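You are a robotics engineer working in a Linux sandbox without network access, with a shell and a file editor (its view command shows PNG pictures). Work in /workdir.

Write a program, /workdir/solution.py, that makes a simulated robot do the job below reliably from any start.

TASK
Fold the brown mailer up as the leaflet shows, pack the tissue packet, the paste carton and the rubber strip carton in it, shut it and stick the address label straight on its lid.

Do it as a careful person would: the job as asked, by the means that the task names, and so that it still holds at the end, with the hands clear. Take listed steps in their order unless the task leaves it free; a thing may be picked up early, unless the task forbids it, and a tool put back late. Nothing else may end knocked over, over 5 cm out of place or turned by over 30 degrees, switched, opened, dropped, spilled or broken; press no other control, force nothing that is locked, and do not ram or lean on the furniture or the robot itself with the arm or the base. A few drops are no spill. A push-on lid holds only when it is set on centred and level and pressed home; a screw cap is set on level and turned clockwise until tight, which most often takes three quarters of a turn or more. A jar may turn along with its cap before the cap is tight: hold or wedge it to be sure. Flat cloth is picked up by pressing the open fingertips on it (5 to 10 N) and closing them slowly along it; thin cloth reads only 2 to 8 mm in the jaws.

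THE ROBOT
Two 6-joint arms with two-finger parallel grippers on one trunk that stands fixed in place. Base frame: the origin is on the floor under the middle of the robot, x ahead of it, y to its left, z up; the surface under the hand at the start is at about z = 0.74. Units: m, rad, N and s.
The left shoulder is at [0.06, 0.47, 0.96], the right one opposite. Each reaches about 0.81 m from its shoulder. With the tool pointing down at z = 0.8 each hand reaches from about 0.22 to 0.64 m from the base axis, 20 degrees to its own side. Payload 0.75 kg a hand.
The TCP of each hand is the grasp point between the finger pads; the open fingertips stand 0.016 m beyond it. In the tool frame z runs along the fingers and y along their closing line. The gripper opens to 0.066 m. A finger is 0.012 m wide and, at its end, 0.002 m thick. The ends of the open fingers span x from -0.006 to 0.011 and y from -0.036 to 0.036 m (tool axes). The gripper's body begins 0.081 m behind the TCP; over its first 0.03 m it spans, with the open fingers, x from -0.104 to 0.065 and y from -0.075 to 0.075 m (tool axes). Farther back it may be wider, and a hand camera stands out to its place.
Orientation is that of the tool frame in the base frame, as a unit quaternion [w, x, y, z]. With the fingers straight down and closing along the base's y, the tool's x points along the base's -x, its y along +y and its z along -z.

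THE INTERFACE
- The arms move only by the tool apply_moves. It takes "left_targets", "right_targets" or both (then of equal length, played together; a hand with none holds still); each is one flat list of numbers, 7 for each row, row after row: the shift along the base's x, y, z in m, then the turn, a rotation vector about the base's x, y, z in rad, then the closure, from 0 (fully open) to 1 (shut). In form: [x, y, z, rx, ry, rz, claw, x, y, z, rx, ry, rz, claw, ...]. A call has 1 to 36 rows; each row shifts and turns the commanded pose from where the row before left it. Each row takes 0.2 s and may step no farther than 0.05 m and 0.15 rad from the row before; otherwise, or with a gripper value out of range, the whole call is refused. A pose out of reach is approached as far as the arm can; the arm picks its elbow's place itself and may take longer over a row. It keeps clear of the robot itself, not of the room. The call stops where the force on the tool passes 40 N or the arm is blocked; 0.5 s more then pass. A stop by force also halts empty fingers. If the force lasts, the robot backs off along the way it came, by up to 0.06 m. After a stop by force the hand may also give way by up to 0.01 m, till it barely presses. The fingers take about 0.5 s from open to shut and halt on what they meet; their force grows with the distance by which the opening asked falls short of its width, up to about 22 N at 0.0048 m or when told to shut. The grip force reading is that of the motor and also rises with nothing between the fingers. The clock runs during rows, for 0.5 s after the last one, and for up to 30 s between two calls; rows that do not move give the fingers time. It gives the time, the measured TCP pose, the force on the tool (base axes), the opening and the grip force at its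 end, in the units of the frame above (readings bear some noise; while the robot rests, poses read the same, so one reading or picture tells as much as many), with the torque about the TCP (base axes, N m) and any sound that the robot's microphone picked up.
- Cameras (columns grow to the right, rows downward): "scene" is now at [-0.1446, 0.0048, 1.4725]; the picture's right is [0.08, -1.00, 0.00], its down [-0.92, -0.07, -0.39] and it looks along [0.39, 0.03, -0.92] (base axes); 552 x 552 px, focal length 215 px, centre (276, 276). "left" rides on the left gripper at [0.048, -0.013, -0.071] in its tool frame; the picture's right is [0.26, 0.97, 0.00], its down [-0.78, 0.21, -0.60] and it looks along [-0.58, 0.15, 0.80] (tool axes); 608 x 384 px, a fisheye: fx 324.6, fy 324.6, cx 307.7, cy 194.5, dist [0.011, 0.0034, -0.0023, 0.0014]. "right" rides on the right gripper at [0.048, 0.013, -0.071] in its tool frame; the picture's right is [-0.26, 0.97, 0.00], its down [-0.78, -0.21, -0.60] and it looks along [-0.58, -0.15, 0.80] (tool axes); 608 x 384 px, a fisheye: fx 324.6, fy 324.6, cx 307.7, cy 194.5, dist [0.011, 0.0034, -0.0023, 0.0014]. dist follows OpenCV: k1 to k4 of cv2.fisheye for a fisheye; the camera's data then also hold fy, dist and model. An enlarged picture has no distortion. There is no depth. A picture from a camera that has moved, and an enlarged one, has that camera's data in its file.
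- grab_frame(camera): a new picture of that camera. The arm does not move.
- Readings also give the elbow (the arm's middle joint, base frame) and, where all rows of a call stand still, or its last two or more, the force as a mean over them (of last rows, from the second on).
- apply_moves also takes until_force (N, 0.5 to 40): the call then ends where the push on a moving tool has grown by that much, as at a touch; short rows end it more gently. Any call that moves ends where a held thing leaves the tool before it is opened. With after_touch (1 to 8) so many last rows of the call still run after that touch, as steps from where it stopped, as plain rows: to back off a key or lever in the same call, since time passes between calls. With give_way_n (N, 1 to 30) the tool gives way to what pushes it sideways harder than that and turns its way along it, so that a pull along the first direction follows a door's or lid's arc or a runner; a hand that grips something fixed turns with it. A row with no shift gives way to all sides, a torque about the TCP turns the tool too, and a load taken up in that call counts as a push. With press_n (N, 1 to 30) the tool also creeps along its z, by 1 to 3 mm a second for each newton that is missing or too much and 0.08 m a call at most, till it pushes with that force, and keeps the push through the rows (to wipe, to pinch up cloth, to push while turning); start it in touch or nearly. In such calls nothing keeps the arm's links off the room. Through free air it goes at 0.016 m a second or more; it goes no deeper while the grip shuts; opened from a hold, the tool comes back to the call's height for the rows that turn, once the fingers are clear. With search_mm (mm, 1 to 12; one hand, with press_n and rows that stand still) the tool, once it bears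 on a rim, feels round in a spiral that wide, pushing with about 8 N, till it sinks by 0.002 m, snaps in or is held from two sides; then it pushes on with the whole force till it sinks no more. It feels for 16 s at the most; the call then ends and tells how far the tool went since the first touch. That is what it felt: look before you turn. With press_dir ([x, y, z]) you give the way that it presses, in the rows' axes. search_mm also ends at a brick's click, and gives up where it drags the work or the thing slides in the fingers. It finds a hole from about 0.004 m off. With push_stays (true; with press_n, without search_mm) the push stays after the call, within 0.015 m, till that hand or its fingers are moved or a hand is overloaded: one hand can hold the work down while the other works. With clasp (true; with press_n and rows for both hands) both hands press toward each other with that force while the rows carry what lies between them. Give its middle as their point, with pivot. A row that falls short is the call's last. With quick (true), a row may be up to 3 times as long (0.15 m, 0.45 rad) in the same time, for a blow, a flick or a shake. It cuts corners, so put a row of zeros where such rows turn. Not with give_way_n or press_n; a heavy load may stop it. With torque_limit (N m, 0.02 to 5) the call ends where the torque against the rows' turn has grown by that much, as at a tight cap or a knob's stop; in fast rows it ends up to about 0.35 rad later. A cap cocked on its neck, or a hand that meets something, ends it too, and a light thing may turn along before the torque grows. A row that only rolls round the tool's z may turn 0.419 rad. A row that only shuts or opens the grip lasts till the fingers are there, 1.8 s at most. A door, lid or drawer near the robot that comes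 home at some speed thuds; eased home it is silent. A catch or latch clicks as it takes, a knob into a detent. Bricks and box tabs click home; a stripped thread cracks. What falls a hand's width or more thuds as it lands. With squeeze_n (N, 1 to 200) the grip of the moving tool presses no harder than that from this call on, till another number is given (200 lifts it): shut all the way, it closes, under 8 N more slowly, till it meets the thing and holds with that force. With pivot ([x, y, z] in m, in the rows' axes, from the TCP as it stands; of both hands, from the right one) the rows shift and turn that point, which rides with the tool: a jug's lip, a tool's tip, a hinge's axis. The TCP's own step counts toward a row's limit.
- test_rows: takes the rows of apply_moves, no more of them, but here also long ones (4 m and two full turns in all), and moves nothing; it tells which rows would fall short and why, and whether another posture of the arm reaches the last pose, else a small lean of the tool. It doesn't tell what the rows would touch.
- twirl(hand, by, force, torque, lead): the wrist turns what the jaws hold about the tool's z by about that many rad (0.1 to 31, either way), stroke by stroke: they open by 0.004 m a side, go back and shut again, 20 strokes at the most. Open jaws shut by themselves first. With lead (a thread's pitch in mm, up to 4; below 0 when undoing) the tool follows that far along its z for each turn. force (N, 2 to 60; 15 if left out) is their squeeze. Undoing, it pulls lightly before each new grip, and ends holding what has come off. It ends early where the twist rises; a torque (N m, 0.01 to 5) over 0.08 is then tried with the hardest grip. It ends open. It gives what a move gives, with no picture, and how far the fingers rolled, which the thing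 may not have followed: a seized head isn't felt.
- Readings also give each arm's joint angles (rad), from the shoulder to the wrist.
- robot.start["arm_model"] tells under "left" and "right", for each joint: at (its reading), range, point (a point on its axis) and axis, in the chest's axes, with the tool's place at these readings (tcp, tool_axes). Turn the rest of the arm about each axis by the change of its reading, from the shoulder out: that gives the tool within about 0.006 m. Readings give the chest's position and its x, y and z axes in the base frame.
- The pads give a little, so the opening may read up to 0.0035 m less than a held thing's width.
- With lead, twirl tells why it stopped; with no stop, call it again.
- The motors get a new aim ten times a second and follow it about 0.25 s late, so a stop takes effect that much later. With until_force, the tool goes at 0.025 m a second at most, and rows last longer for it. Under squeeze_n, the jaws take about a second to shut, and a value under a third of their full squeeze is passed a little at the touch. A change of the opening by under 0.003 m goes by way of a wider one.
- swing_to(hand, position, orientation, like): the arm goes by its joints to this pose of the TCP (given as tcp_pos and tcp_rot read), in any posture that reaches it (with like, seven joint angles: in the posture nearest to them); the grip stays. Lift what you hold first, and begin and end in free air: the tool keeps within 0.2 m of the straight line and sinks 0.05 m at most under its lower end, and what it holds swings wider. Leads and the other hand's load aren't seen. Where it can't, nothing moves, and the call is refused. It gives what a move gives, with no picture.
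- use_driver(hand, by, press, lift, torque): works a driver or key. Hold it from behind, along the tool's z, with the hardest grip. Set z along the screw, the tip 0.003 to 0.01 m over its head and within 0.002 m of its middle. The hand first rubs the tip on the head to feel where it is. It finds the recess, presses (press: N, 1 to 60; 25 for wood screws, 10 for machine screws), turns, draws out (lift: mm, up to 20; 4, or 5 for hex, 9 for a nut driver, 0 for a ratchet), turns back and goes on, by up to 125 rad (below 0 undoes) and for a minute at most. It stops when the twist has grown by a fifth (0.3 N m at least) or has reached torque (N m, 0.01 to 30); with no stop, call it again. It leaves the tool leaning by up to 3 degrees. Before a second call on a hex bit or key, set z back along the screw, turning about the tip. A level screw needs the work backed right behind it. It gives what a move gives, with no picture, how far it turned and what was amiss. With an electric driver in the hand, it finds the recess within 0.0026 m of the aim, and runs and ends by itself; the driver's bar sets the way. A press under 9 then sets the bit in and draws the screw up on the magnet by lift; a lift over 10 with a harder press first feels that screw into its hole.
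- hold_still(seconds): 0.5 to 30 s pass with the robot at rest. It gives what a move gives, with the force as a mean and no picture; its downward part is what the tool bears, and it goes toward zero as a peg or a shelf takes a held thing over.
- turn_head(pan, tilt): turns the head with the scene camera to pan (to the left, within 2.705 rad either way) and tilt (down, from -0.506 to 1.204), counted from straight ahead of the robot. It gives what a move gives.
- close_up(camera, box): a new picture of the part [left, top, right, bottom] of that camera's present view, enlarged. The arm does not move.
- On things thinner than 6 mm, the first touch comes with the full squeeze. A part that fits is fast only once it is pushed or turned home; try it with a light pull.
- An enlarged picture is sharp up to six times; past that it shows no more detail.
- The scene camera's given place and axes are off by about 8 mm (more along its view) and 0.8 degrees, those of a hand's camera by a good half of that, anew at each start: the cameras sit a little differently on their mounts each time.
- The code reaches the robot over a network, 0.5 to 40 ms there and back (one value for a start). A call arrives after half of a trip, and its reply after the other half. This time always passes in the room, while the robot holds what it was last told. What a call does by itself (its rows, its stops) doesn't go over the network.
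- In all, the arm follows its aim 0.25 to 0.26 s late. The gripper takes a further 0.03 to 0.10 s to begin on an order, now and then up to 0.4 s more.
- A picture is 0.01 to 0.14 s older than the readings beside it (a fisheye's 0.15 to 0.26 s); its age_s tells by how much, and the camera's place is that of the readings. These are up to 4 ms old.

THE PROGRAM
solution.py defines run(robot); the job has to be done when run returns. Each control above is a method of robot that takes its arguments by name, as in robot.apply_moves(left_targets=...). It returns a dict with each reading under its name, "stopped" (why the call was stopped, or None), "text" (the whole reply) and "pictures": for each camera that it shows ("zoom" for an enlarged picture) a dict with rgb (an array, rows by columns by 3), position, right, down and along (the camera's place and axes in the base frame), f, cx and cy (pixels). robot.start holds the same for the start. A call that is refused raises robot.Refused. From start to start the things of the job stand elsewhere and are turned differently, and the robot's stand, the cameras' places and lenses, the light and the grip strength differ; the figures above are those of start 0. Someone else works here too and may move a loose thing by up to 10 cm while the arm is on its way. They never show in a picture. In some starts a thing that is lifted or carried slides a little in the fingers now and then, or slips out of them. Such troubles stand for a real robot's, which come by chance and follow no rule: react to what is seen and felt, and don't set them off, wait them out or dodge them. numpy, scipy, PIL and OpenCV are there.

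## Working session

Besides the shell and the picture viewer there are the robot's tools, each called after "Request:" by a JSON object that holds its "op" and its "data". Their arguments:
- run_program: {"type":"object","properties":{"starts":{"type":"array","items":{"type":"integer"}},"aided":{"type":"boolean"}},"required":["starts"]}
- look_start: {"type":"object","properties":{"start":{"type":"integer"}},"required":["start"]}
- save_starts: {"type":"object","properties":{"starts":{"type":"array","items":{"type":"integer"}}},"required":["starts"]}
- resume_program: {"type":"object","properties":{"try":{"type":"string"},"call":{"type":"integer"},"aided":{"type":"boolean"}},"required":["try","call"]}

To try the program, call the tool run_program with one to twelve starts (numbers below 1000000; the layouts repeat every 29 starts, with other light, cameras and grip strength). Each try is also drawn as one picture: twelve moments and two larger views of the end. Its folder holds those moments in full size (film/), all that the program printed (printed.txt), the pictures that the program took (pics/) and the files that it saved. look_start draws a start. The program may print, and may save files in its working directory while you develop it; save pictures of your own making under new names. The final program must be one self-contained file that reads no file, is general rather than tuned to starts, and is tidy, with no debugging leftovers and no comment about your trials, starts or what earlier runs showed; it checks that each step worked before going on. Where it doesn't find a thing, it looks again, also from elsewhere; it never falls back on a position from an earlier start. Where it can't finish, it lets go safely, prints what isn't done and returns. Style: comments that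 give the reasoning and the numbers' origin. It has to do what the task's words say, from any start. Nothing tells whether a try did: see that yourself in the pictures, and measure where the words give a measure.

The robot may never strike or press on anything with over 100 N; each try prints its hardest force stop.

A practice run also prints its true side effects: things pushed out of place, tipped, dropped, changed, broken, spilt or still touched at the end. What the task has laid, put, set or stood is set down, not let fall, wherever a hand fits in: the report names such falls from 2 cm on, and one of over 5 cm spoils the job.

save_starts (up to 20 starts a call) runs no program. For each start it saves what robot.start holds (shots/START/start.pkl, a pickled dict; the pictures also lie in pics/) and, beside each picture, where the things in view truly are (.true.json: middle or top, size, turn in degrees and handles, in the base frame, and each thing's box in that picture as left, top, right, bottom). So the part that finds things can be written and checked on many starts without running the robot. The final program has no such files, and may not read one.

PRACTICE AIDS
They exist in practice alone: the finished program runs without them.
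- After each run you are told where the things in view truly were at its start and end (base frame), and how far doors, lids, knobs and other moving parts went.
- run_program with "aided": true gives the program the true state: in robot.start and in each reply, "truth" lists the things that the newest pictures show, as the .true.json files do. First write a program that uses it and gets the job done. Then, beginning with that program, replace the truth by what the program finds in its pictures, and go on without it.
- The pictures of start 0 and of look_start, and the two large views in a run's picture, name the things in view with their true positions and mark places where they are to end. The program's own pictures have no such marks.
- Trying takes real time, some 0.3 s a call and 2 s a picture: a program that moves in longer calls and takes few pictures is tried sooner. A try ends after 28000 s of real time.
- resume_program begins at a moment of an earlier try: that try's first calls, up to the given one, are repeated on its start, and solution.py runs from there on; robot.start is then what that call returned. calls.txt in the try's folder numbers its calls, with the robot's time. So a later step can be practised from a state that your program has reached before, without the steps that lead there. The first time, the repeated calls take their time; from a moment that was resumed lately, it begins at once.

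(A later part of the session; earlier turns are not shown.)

```bash
cd /workdir; cat src/c_view_mailer.py; cat src/k_job.py
```

```text
CREASES = list(PANELS)[1:]
MAILER = Shape([(panel[3], 0, CARD) for panel in PANELS.values()], 7)


def mailer_poses(box, angles):
    axes, origins = map(np.array, zip(*(folded(name, angles) for name in PANELS)))
    return box.axes @ axes, box(origins)


def crease_of_points():
    """For each of the mailer's edge points the number of the crease that it lies on, or -1 on a cut edge."""
    names, crease = list(PANELS), np.full(len(MAILER.points), -1)
    for k, name in enumerate(CREASES):
        parent, on_crease, axis, outline = PANELS[name]
        along, span = MAILER.points[:, :2] @ axis, np.array(outline) @ axis
        crease[np.isin(MAILER.slab, [names.index(name), names.index(parent)]) & (along > span.min()) & (along < span.max())
               & (abs((MAILER.points[:, :2] - on_crease) @ axis[::-1]) < 0.5)] = k
    return crease


CREASE_OF = crease_of_points()


def edge_weights(angles):
    """A crease shows only as far as it is folded, and it is counted from both its panels."""
    return np.array([min(abs(angles.get(name, 0)) / 60, 1) * 0.6 for name in CREASES] + [1])[CREASE_OF]


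def fit_mailer(outlines, box, expected, seen, reach, swing):
    """The mailer's frame and angles that best explain a picture, and the mean evidence along its outline.

    `seen` holds the angles of the last look, `expected` those that the hands should have left since.
    """
    expected = {name: expected.get(name, 0) for name in CREASES}
    angles, levers = dict(expected), {"back": 200, "lid": 145, "outer": 120, "top": 62}

    def merit(trial):
        # A panel stays at its expected angle unless some 50 pixels of outline speak against that.
        surprise = sum(1 - 1 / (1 + ((trial[name] - expected[name]) / 25) ** 2) for name in CREASES)
        return outlines.rate(MAILER, mailer_poses(box, trial), edge_weights(trial))[0] - 40 * surprise

    for first in (True, False):
        box = outlines.slide(MAILER, lambda frame: mailer_poses(frame, angles), box, reach, swing, edge_weights(angles))
        for name in CREASES:
            side, part = name.split()[0], name.split()[-1]
            # Steps that move the panel's far end by 3.5 mm; creases in a row are also tried together.
            # A crease that has set doesn't unfold again by much, and the walls stop at about square.
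            # The front wall least of all: at 57 degrees its top edge would hide in the floor's outline.
            least = max(-16 if part in ("ear", "wing") else -2, min(expected[name], seen.get(name, 0)) - (18 if name == "front" else 30))
            trials = [{name: a} for a in np.arange(least, 113 if part in ("ear", "wing", "tuck", "inner") else 96, 200 / levers.get(part, 52))]
            if first and part == "outer":
                trials += [{name: a, side + " top": b, side + " inner": c} for a in range(0, 97, 4) for b in (0, 40, 85) for c in (0, 30, 60, 90)]
            if name == "lid" and expected[name] > 30:
                trials += [{name: a, "tuck": b} for a in range(24, 91, 2) for b in (55, 65, 75, 85, 100)]
            angles = max([angles] + [{**angles, **trial} for trial in trials], key=merit)
        x = outlines.refine(MAILER, lambda x: mailer_poses(Frame(*x[:3]), dict(zip(CREASES, x[3:]))), [*box.origin[:2], box.yaw, *angles.values()],
                            [0.01, 0.01, 0.1] + [3] * len(CREASES), edge_weights(angles))
        box, angles, reach, swing = Frame(*x[:3]), dict(zip(CREASES, x[3:])), 9, 3
    evidence, length = outlines.rate(MAILER, mailer_poses(box, angles), edge_weights(angles), outlines.fine)
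    return box, angles, evidence / length


# ---------------------------------------------------------------- the job

TRIES = 7     # of each step; some take three goes when all is well


class Job(Labeller):

    def get_clear(self):
        """After a mishap: end all pushes, let go of all but the label, and draw the hands straight back out of the card."""
        self.carried = self.carried if self.carried == "label" else None
        low = [arm for arm in self.arms if arm.pose()[0][2] < 0.95]
        # The hand that holds the mailer down is the last to go.
        low.sort(key=lambda arm: arm.gap < 0.001 < arm.width)
        for arm in self.arms:
            arm.let_be()
        with suppress(Failed):
            self.play(*[Path(arm).wait(2) for arm in self.arms])
        for arm in low:
            arm.let_be()
            axes, room, body = arm.goal_axes, self.room(arm, mailer=False), hand_balls(arm.side, 0)[10:]
            tips = [arm.goal - axes[:, 2] * back + EZ * up for back in (0.1, 0.08, 0.06, 0.04, 0) for up in (0.01, 0.04)]
            tips = [tip for tip in tips if arm.ease(tip, axes) > 0.05
                    and room.clearance(*arm_balls(arm.side, arm.joints(tip, axes) + arm.offset, body)) > 0]
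            gap = min(OPENING, arm.width + 0.03) if arm.width > arm.gap + 0.001 and not self.carried else arm.gap
            with suppress(Failed):
                self.play(Path(arm).to(gap=gap).wait(2).to(tips[0] if tips else arm.goal + EZ * 0.04, speed=0.06))
            arm.let_be()

    def get_to_know(self):
        self.calibrate()
        self.find_leaflet()
        self.find_label()

    def turn_back_up(self):
        if self.angles[self.roles()[1].name + " wing"] > 10 or self.angles["back"] > 8:
            self.raise_back()
        else:
            self.crease_wing()

    def plan(self):
        """The steps in the leaflet's order: what each is called, how to tell that it is done, and how to do it."""
        angle = lambda panel: self.angles[panel]
        shut = "shutting the lid", lambda: self.lid() > 86, self.shut_lid
        return [
            ("finding the things", lambda: self.label is not None, self.get_to_know),
            ("moving the goods out of the way", lambda: not self.in_the_way(self.find_goods()), self.set_aside),
            ("folding the back wall up", lambda: angle("back") > 65, self.turn_back_up),
            ("folding the front wall up", lambda: angle("front") > 70, self.raise_front),
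            *((f"folding the {arm.name} ears in", lambda s=arm.side: not self.open_ears(s), partial(self.fold_ears, arm.side)) for arm in self.arms),
            # The rising flap on the working side brushes the creased wing and pushes the lid back,
            # so the other side goes first, to lock the back wall upright.
            *((f"folding the {nth} side wall", lambda k=k: self.side_done(k * self.roles()[0]), lambda k=k: self.fold_side(k * self.roles()[0]))
              for nth, k in (("first", -1), ("second", 1))),
            ("packing the goods", lambda: not self.find_goods(), self.pack_next),
            ("folding the lid's tuck and wings", lambda: angle("tuck") > 45 and not self.open_wings(), self.fold_flaps),
            shut,
            ("sticking the label on", self.labelled, self.stick_label),
            shut]

    def achieve(self, what, done, step):
        """Do a step, look, and do it again for as long as the look shows it undone."""
        for _ in range(TRIES):
            if done():
                return
            try:
                step()
            except Failed as mishap:
                print(f"{what}: {mishap}")
                self.get_clear()
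            if self.head is not None:
                self.look()
        if not done():
            raise Failed(f"{what} didn't succeed")

    def work(self, steps):
        for k, step in enumerate(steps):
            try:
                self.achieve(*step)
            except (Failed, self.robot.Refused) as reason:
                self.get_clear()
                with suppress(Failed):
                    self.park()
                print(f"Gave up: {reason}. Not done:", "; ".join(dict.fromkeys(what for what, _, _ in steps[k:])))
                return
        print("The mailer is folded, packed, shut and labelled.")


def run(robot):
    job = Job(robot)
    job.work(job.plan())
```

```bash
cd /workdir; cat src/d_space.py src/g_sides.py
```

```text
# ---------------------------------------------------------------- free moves

def hand_balls(side, gap):
    """Balls (x, y, z, radius in tool axes) that cover fingers, rail, wrist and both cameras."""
    balls = [(x, s * (gap / MM / 2 + y), z, r) for s in (1, -1) for x, y, z, r in (
        (3.5, 1, 12, 5), (2.5, 4, 2, 8), (1, 8, -14, 13), (0, 13, -34, 19), (0, 16, -58, 23))]
    balls += [(-2, y, -86, 20) for y in range(-60, 61, 20)] + [(0, 0, z, 34) for z in (-145, -175, -205)]
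    balls += [(-14, 0, -112, 32), (-52, 0, -122, 22), (-88, 0, -117, 33), (52, -13 * side, -82, 14), (32, -13 * side, -86, 10)]
    return np.array(balls) * MM


def arm_balls(side, q, balls):
    tcp, R, _, at = forward(side, q)
    forearm = np.linspace(at[3], at[2], 7)[1:]
    return np.r_[tcp + balls[:, :3] @ R.T, forearm], np.r_[balls[:, 3], [0.036] * 6]


class Room:
    """What a hand must keep clear of, as convex slabs: axes, origin, outline and half thickness."""

    def __init__(self, slabs, balls):
        self.balls = balls
        self.axes, self.origin, self.half = (np.array([s[k] for s in slabs]) for k in (0, 1, 3))
        self.sides = np.array([np.resize(half_planes(s[2]), (8, 3)) for s in slabs])

    def clearance(self, centres, radii):
        local = (centres - self.origin[:, None]) @ self.axes / MM
        beside = (local[..., :2] @ self.sides[..., :2].transpose(0, 2, 1) + self.sides[:, None, :, 2]).max(-1)
        apart = np.hypot(np.maximum(beside, 0), np.maximum(abs(local[..., 2]) - self.half[:, None], 0)) * MM
        other = np.linalg.norm(centres - self.balls[0][:, None], axis=-1) - self.balls[1][:, None]
        return (np.minimum(apart.min(0), other.min(0)) - radii).min()


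class Mover(Rig):
    """Moves through free air that go round the mailer, the feeder, the leaflet and the other arm."""

    def __init__(self, robot):
        super().__init__(robot)
        self.blank = None      # where the blank lay at first
        self.box = None        # where the mailer's floor is now
        self.leaflet = None    # frame at the leaflet's foot
        self.angles = dict.fromkeys(CREASES, 0)     # how far each crease is folded, in degrees
        self.seen = dict(self.angles)               # the same, as the last look had it
        self.locked = {1: False, -1: False}     # whether that side's tab has clicked into its slot
        self.goods = {}        # frames of the goods that lie outside the mailer
        self.label = None      # frame under the label while it is on its feeder

    def other(self, arm):
        return self.left if arm is self.right else self.right

    def leaflet_foot(self):
        """Until the leaflet has been found, it is taken to stand right behind the mat."""
        return self.leaflet or Frame(*self.blank(275, 0, 0)[:2])

    def room(self, arm, mailer=True):
        B, slabs = self.box, []
        for name, (_, _, _, outline) in PANELS.items() if mailer else ():
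            R, t = folded(name, self.angles)
            slabs.append((B.axes @ R, B(R @ [0, 0, CARD / 2] + t), outline, CARD / 2))
        # Blocks (frame, x, y, top): the bench, the feeder behind its label, the goods.
        feeder = self.label or Frame(*self.blank(70, -320, 0)[:2])
        blocks = [(self.blank, (-900, 900), (-900, 900), 0), (feeder, (-22, 115), (-52, 52), 80)]
        blocks += [(at, *(np.outer(GOODS[name][:2], [-0.5, 0.5])), 20) for name, at in self.goods.items() if name != self.carried]
        for frame, (x0, x1), (y0, y1), top in blocks:
            slabs.append((frame.axes, frame(0, 0, top - 200), [(x0, y0), (x1, y0), (x1, y1), (x0, y1)], 200))
        # The leaflet leans back from its foot by a quarter of its height.
        foot = self.leaflet_foot()
        slabs.append((foot.axes @ Ry(rad(-76)), foot(50, 0, 0), [(-20, -330), (300, -330), (300, 330), (-20, 330)], 48))
        slabs.append((np.eye(3), np.array([0, 0, PLATFORM_Z - 0.11]), [(-300, -900), (172, -900), (172, 900), (-300, 900)], 100))
        other = self.other(arm)
        return Room(slabs, arm_balls(other.side, other.q + other.offset, hand_balls(other.side, other.gap)))

    def leeway(self, arm, tip, axes, gap):
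        """How far the arm stays from everything in this pose."""
        q = arm.joints(tip, axes)
        return -1 if q is None else self.room(arm).clearance(*arm_balls(arm.side, q + arm.offset, hand_balls(arm.side, gap)))

    def pick(self, arm, choices, poses):
        """The first of the choices whose poses(choice) suit the arm and leave the hand's body clear, or else the best."""
        room, body, best = self.room(arm), hand_balls(arm.side, 0)[10:], (-np.inf, None)
        for choice in choices:
            rating = 0.35
            for tip, axes, *_ in poses(choice):
                rating = min(rating, arm.ease(tip, axes))
                if rating > 0:
                    # The balls stand some 4 mm proud of the hand.
                    rating = min(rating, 0.3 + 25 * room.clearance(*arm_balls(arm.side, arm.joints(tip, axes) + arm.offset, body)))
            if rating >= 0.35:
                return choice
            if rating > best[0]:
                best = rating, choice
        return best[1]

    def route(self, arm, start, end, balls):
        """Corners (joint angles) of a clear way: straight if it can be, else by one or two places drawn at random."""
        room = self.room(arm)
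        clearance = lambda q: room.clearance(*arm_balls(arm.side, q + arm.offset, balls))
        length = lambda a, b: np.linalg.norm((a - b) * [0.55, 0.5, 0.4, 0.15, 0.22, 0.12])
        ends = [(q, clearance(q) - 0.002) for q in (start, end)]

        def clear(a, b):
            n = int(length(a, b) / 0.008) + 2
            for k in np.argsort(np.arange(n) * 0.618 % 1)[::-1]:
                q = a + (b - a) * k / (n - 1)
                # 15 mm covers the corners that the arm cuts; less will do close to a tight start or end.
                if clearance(q) < min(0.015, *(c + 0.2 * length(q, e) for e, c in ends)):
                    return False
            return True

        if clear(start, end):
            return [start, end]
        random, trees = np.random.default_rng(0), ([[start]], [[end]])
        for k in range(600):
            near, far = trees[k % 2], trees[1 - k % 2]
            branch = near[random.integers(len(near)) if k > 60 else 0]
            tcp, R = forward(arm.side, branch[-1])[:2]
            step = random.normal(size=3) * 0.05 + (EZ * random.random() - R[:, 2] * random.random()) * 0.1
            q = inverse(arm.side, tcp + step, R, branch[-1])
            if q is None:
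                continue
            q[3:] += (far[0][0] - q)[3:] * random.random() ** 3
            if np.any(q < JOINT_LOW) or np.any(q > JOINT_HIGH) or q[4] < 0.35 or not clear(branch[-1], q):
                continue
            near.append(branch + [q])
            for other in sorted(far, key=lambda b: length(b[-1], q) + 0.05 * len(b))[:3]:
                if clear(q, other[-1]):
                    way = near[-1] + other[::-1]
                    return way[::-1] if k % 2 else way
        raise Failed(f"no clear way for the {arm.name} hand")

    def travel(self, arm, tip, axes, gap=None, carries=()):
        """A path to this pose that touches nothing on the way; `carries` are more balls in tool axes."""
        gap = arm.gap if gap is None else gap
        end = arm.joints(tip, axes)
        if end is None:
            raise Failed(f"the {arm.name} hand can't reach {np.round(tip, 3)}")
        way = self.route(arm, arm.goal_q, end, np.array([*hand_balls(arm.side, max(gap, arm.gap)), *carries]))
        path = Path(arm)
        for a, b in zip(way, way[1:]):
            poses = [forward(arm.side, q + arm.offset)[:2] for q in np.linspace(a, b, 41)]
            cost = np.cumsum([0] + [max(np.linalg.norm(p[0] - o[0]) / 0.032, np.linalg.norm(rotvec(p[1] @ o[1].T)) / 0.125,
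                                        abs(b - a).max() / 40 / 0.2) for o, p in zip(poses, poses[1:])])
            for k in np.interp(np.linspace(0, cost[-1], int(cost[-1]) + 2)[1:], cost, np.linspace(0, 1, 41)):
                tcp, R = forward(arm.side, a + (b - a) * k + arm.offset)[:2]
                path.to(tcp + R @ TIP, R, gap, push=0, steps=1)
            path.wait(1)
        return path

    def park(self, *arms):
        """Hands up and out to their own sides, where they hide nothing from the head."""
        for arm in arms or self.arms:
            tip = np.array([0.27, 0.43 * arm.side, 0.97])
            if np.linalg.norm(arm.goal - tip) > 0.01:
                self.play(self.travel(arm, tip, Rx(rad(-15 * arm.side)) @ DOWN), free=True)


# ---------------------------------------------------------------- ears and side walls

PACK_PLACE = 0.37, 0.015  # midway between the shoulders, where both hands reach all of the mailer


class Builder(Folder):

    def arm_on(self, s):
        return self.left if s > 0 else self.right

    def fold_ear(self, s, wall):
        """Push an ear round its crease with the shut fingertips, low down, where the soft wall gives least."""
        B, hand, ear, k = self.box, self.arm_on(s), f"{self.arm_on(s).name} {wall} ear", 1 if wall == "back" else -1

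        def pose(angle, first, last, roll):
            R, t = folded(ear, {wall: self.angles[wall], ear: angle})
            pitch = np.interp(angle, [60, 140], [first, last])
            axes = B.axes @ side_on(s, np.interp(angle, [90, 160], [0, min(0, 8 * k)]), pitch) @ Rz(rad(roll * s))
            behind = 2 + 3 * abs(np.sin(rad(angle)))
            # At first it keeps well behind, for the finger's thick part must pass the end of an ear that flares back.
            clear = EX * k * np.interp(angle, [rest - 28, rest], [9, 0])
            return B(R @ [k * 69, 121 * s, -behind] + t + clear), axes, 0, B.axes @ R @ EZ * np.clip((angle - rest) / 8, 0, 2)

        # The back wall isn't held and gives way by some degrees.
        rest, top = self.angles.get(ear, 0), 153 if wall == "front" else 160
        how = self.pick(hand, [(first, last, roll) for roll in (0, -10, -20) for first in (42, 50) for last in (32, 27, 38)],
                        lambda c: [pose(angle, *c) for angle in (rest - 28, 60, 100, top)])
        push = lambda angle: pose(angle, *how)
        tip, axes = push(rest - 28)[:2]
        # It comes in from farther behind, so as not to meet the ear end on.
        self.go(self.travel(hand, tip - axes[:, 2] * 0.035 + B.axes @ EX * k * 0.014, axes, 0).wait(1).to(tip, speed=0.06), within=0.002)
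        self.sweep(hand, push, rest - 28, top, 5)
        self.dwell(5)
        self.sweep(hand, push, top, 72, 10, loaded=False)
        self.angles[ear] = 86
        self.play(Path(hand).by(-axes[:, 2] * 0.015), free=True)

    def open_ears(self, s):
        return [wall for wall in ("front", "back") if self.angles.get(f"{self.arm_on(s).name} {wall} ear", 0) < 74]

    def fold_ears(self, s):
        """The holding hand first sets the mailer square, for folding the walls has turned it."""
        holder, square = self.arm_on(-s), Frame(WORK_X + 0.005, self.blank.origin[1])
        self.grip_front(holder)
        if abs(self.box.yaw) > 0.04 or np.linalg.norm(self.box.origin - square.origin) > 0.012:
            self.play(Path(holder).to(self.carry(holder, square, 0.012), speed=0.04).to(push=-EZ * 7))
        for wall in self.open_ears(s):
            self.look(self.arm_on(s))
            self.angles["front"] = 90
            self.fold_ear(s, wall)
        self.leave_front(holder)
        self.park(holder)

    def grip_front(self, arm, y=48):
        """Pinch the front wall from above, which stands it upright, and press its crease on the mat."""
        B, s = self.box, arm.side
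        tip = B(-48, y * s, 44)
        axes = self.pick(arm, [B.axes @ leaning(s, out, 0, 90) for out in (34, 28, 40, 22, 46)], lambda R: [(tip, R)])
        back = B.axes @ EX * MM * min(0, self.angles["front"] - 88) * 0.4
        self.go(self.travel(arm, tip + back - axes[:, 2] * 0.03, axes, 0.045).to(tip + back), within=0.002)
        self.play(Path(arm).to(gap=0.003, speed=0.06, steps=5).to(gap=0).wait(2).to(tip, push=-EZ * 7, steps=4))
        self.angles["front"] = 90
        # The wall is now where the fingers are.
        arm.goal = arm.pose()[0]
        self.box = Frame(*B(B.local(arm.goal)[0] + 47.5, 0, 0)[:2], B.yaw)

    def stand_back(self, arm):
        """Push the lid from behind: a back wall that leans out holds its ears too high for the side wall."""
        B, s, rest = self.box, arm.side, self.angles["back"]
        behind = lambda angle, up=0: B(on_panel("back", {"back": angle}, [232, 45 * s, -5]) + EZ * up)
        axes = self.pick(arm, [B.axes @ leaning(s, out, toward) for toward in (0, 10, 20) for out in (25, 38, 15, 50)],
                         lambda R: [(behind(rest - 12, 40), R), (behind(104), R)])
        self.go(self.travel(arm, behind(rest - 12, 40), axes, 0).to(behind(rest - 12)), within=0.004)
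        self.play(Path(arm).to(behind(88), speed=0.08).to(behind(104), speed=0.04).wait(10).to(behind(80), speed=0.08).by(EZ * 0.04))
        self.angles["back"] = 84

    def set_right(self):
        """If a mishap has shifted the open mailer, put it back; True if so."""
        if abs(self.box.yaw) < 0.1 and np.linalg.norm(self.box.origin[:2] - PACK_PLACE) < 0.025:
            return False
        holder = self.left if self.box.yaw < 0 else self.right
        self.grip_front(holder)
        self.carry_to_pack(holder)
        self.leave_front(holder)
        return True

    def on_flap(self, s, turned):
        """Where a fingertip bears on the side flap when that has turned so far in all, and its push."""
        outer, top, inner = (f"{self.arm_on(s).name} {part}" for part in ("outer", "top", "inner"))
        # The creases give one after the other: the one with the longest lever first.
        first, second = min(turned, 90), np.interp(turned, [90, 105, 192], [0, 8, 90])
        R, t = folded(inner, {outer: first, top: second, inner: turned - first - second})
        return (R @ [np.interp(turned, [40, 200], [-24, 5]), np.interp(turned, [200, 238, 268], [194, 206, 202]) * s, 0] + t,
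                R @ EZ * np.interp(turned, [90, 100, 225, 245], [1, 2.3, 2.3, 0]) + EZ * np.interp(turned, [240, 255], [0, 2]))

    def carry(self, holder, to, height):
        """Lift the mailer by its front wall and take it over frame `to`; gives the hand's place for setting it down."""
        held, axes = to(self.box.local(holder.goal)), to.axes @ self.box.axes.T @ holder.goal_axes
        self.play(Path(holder).to(push=0).by(EZ * height, speed=0.05).to(held + EZ * height, axes, speed=0.05), free=True)
        self.settle(holder, within=0.002)
        self.box = to
        return held

    def carry_to_pack(self, holder):
        """Leaves the front wall leaning out as far as its ears allow, which gives the tuck 5 mm more room."""
        self.play(Path(holder).to(self.carry(holder, Frame(*PACK_PLACE), 0.012), speed=0.04).to(push=-EZ * 5)
                  .by(-EX * 0.004, axes=Ry(rad(-5)) @ holder.goal_axes, steps=4))

    def leave_front(self, holder):
        self.play(Path(holder).to(push=0).to(gap=0.03).wait(2).by(-holder.goal_axes[:, 2] * 0.035), free=True)

    def raise_side(self, s, holder, to):
        """The holder lifts the mailer, so that a finger gets under the side flap's end, and sets it down at `to`."""
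        held, B, hand = self.carry(holder, to, 0.033), to, self.arm_on(s)

        def lift(turned):
            axes = B.axes @ leaning(s, np.interp(turned, [15, 60], [20, 11]), np.interp(turned, [15, 90], [2, 15]))
            at, push = self.on_flap(s, turned)
            return B(at) - finger(axes, OPENING, EY * s), axes, OPENING, B.axes @ push

        beside = lambda turned, out, up: lift(turned)[0] + B.axes @ [0, out * s * MM, up * MM]
        self.go(self.travel(hand, beside(9, 31, 45), lift(9)[1], OPENING).to(beside(9, 30, 12), speed=0.06)
                .to(beside(9, 25, -2), speed=0.04), within=0.002)
        self.play(Path(hand).to(lift(9)[0], steps=8), Path(holder).wait(5).to(held, steps=6).to(push=-EZ * 7))
        self.sweep(hand, lift, 9, 96, 4)
        self.dwell(2)
        self.sweep(hand, lift, 96, 36, 8, loaded=False)
        self.play(Path(hand).to(beside(36, 14, 10)).to(beside(36, 14, 50)), free=True)
        self.angles[hand.name + " outer"] = 48

    def over_flap(self, s, turned):
        """The hand's pose with one finger turning the side flap, while the other backs the outer wall."""
        # The hand leans toward the robot as it sinks, which keeps its camera off the lid.
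        B, out = self.box, np.interp(turned, [175, 240, 268], [21, -2, 5])
        axes = B.axes @ leaning(s, out, np.interp(turned, [170, 212], [12, 32]))
        at, push = self.on_flap(s, turned)
        gap = max(0, np.interp(turned, [160, 180], [100, 95.5]) - at[1] * s) / np.cos(rad(out)) * MM * (turned > 100)
        return B(at) - finger(axes, gap, -EY * s), axes, gap, B.axes @ push

    def astride_flap(self, s, angle):
        """The open hand astride a flap that has sprung back curled, one finger behind its outer wall."""
        B, outer = self.box, self.arm_on(s).name + " outer"
        axes = B.axes @ leaning(s, np.interp(angle, [35, 90], [50, 21]), 14)
        return B(on_panel(outer, {outer: angle}, [-4, 133 * s, -2.5])) - finger(axes, OPENING, EY * s), axes, OPENING, np.zeros(3)

    def roll_side(self, s):
        """Roll the flap over the ears and down their inside."""
        B, hand = self.box, self.arm_on(s)
        roll, start = lambda turned: self.over_flap(s, turned), self.angles[hand.name + " outer"] - 20
        if self.angles[hand.name + " top"] + self.angles[hand.name + " inner"] < 45:
            tip, axes = roll(start)[:2]
            self.go(self.travel(hand, tip + B.axes @ [0, 0.022 * s, 0.04], axes, 0).by(B.axes @ [0, -0.012 * s, -0.035]).to(tip), within=0.003)
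        else:
            tip, axes = self.astride_flap(s, start + 8)[:2]
            self.go(self.travel(hand, tip - axes[:, 2] * 0.05, axes, OPENING), within=0.003)
            self.play(Path(hand).to(tip, speed=0.06))
            self.sweep(hand, lambda angle: self.astride_flap(s, angle), start + 8, 90, 4)
            start = 185
            self.play(Path(hand).to(*roll(start), speed=0.04))
        self.sweep(hand, roll, start, 268, 4)

    def seat_tab(self, s):
        """Pinch the double wall. Tilting the shut jaws shears its inner half up or down, and so works the tab into its slot."""
        hand = self.arm_on(s)
        tilt = lambda out: self.box.axes @ leaning(s, out, 32)
        self.play(Path(hand).to(gap=0).wait(3))
        for _ in range(3):
            # 9.6 mm is the finished wall's thickness; while it is thicker, the tab is stuck on the floor short of its slot.
            if hand.width > 0.011:
                at = hand.pose()[0]
                self.play(Path(hand).to(at, gap=hand.width + 0.002, push=0).wait(2).to(np.r_[at[:2], MAT_Z + 0.012], tilt(-5), steps=4).wait(1)
                          .to(gap=0).wait(4).to(axes=tilt(6), steps=5).wait(2))
        if not self.clicked:
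            self.play(Path(hand).to(hand.pose()[0], push=-EZ * 8).to(axes=tilt(-12), steps=8).wait(2))
        # The rolling may have shifted the mailer; the wall is where the fingers are.
        at = hand.pose()[0]
        B = self.box = Frame(*self.box(0, self.box.local(at)[1] - 89.5 * s, 0)[:2], self.box.yaw)
        self.angles.update({f"{hand.name} {part}": 90 for part in ("outer", "top", "inner")})
        self.play(Path(hand).to(at, push=0).to(gap=0.03).to(B(5, 89.5 * s, 22), tilt(0)).to(B(-12, 89.5 * s, 72)), free=True)

    def press_side(self, s):
        """A tab that hasn't clicked is held up by the back ear; a press on the wall's top pulls that ear down."""
        B, hand = self.box, self.arm_on(s)
        for y in (87, 85, 89):
            if not self.clicked:
                self.go(Path(hand).to(B(0, y * s, 70), B.axes @ leaning(s, 8, 22), 0))
                self.play(Path(hand).to(B(0, y * s, 62), speed=0.02).to(push=-EZ * 12).wait(3))
                self.let_go(hand, 0.01)

    def side_done(self, s):
        return self.locked[s] and self.angles[self.arm_on(s).name + " outer"] > 75

    def fold_side(self, s):
        hand, holder = self.arm_on(s), self.arm_on(-s)
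        self.grip_front(holder)
        # The right hand needs room between flap and feeder, most of all where the mailer
        # has been drawn forward, past the feeder's low peeling plate to its reel.
        # The left hand needs the mailer within its reach, but the goods leave only 20 mm to spare.
        x, y, _ = self.blank.origin
        y = np.clip(-0.08, y, y + 0.02) if s > 0 else max(y + 0.025 * (x < 0.32), PACK_PLACE[1])
        if self.angles.get(hand.name + " outer", 0) < 30:
            self.raise_side(s, holder, Frame(WORK_X + 0.005, y))
        self.look(hand)
        if self.angles[hand.name + " outer"] < 30:
            raise Blocked("the flap didn't rise")
        for least in (84, 79):
            if self.angles["back"] < least:
                self.stand_back(hand)
                self.look(hand)
        self.clicked = False
        try:
            self.roll_side(s)
            self.seat_tab(s)
            self.press_side(s)
        finally:
            self.locked[s] |= self.clicked
        self.park(hand)
        if all(self.locked.values()):
            self.carry_to_pack(holder)
        self.leave_front(holder)
        self.park(holder)
```

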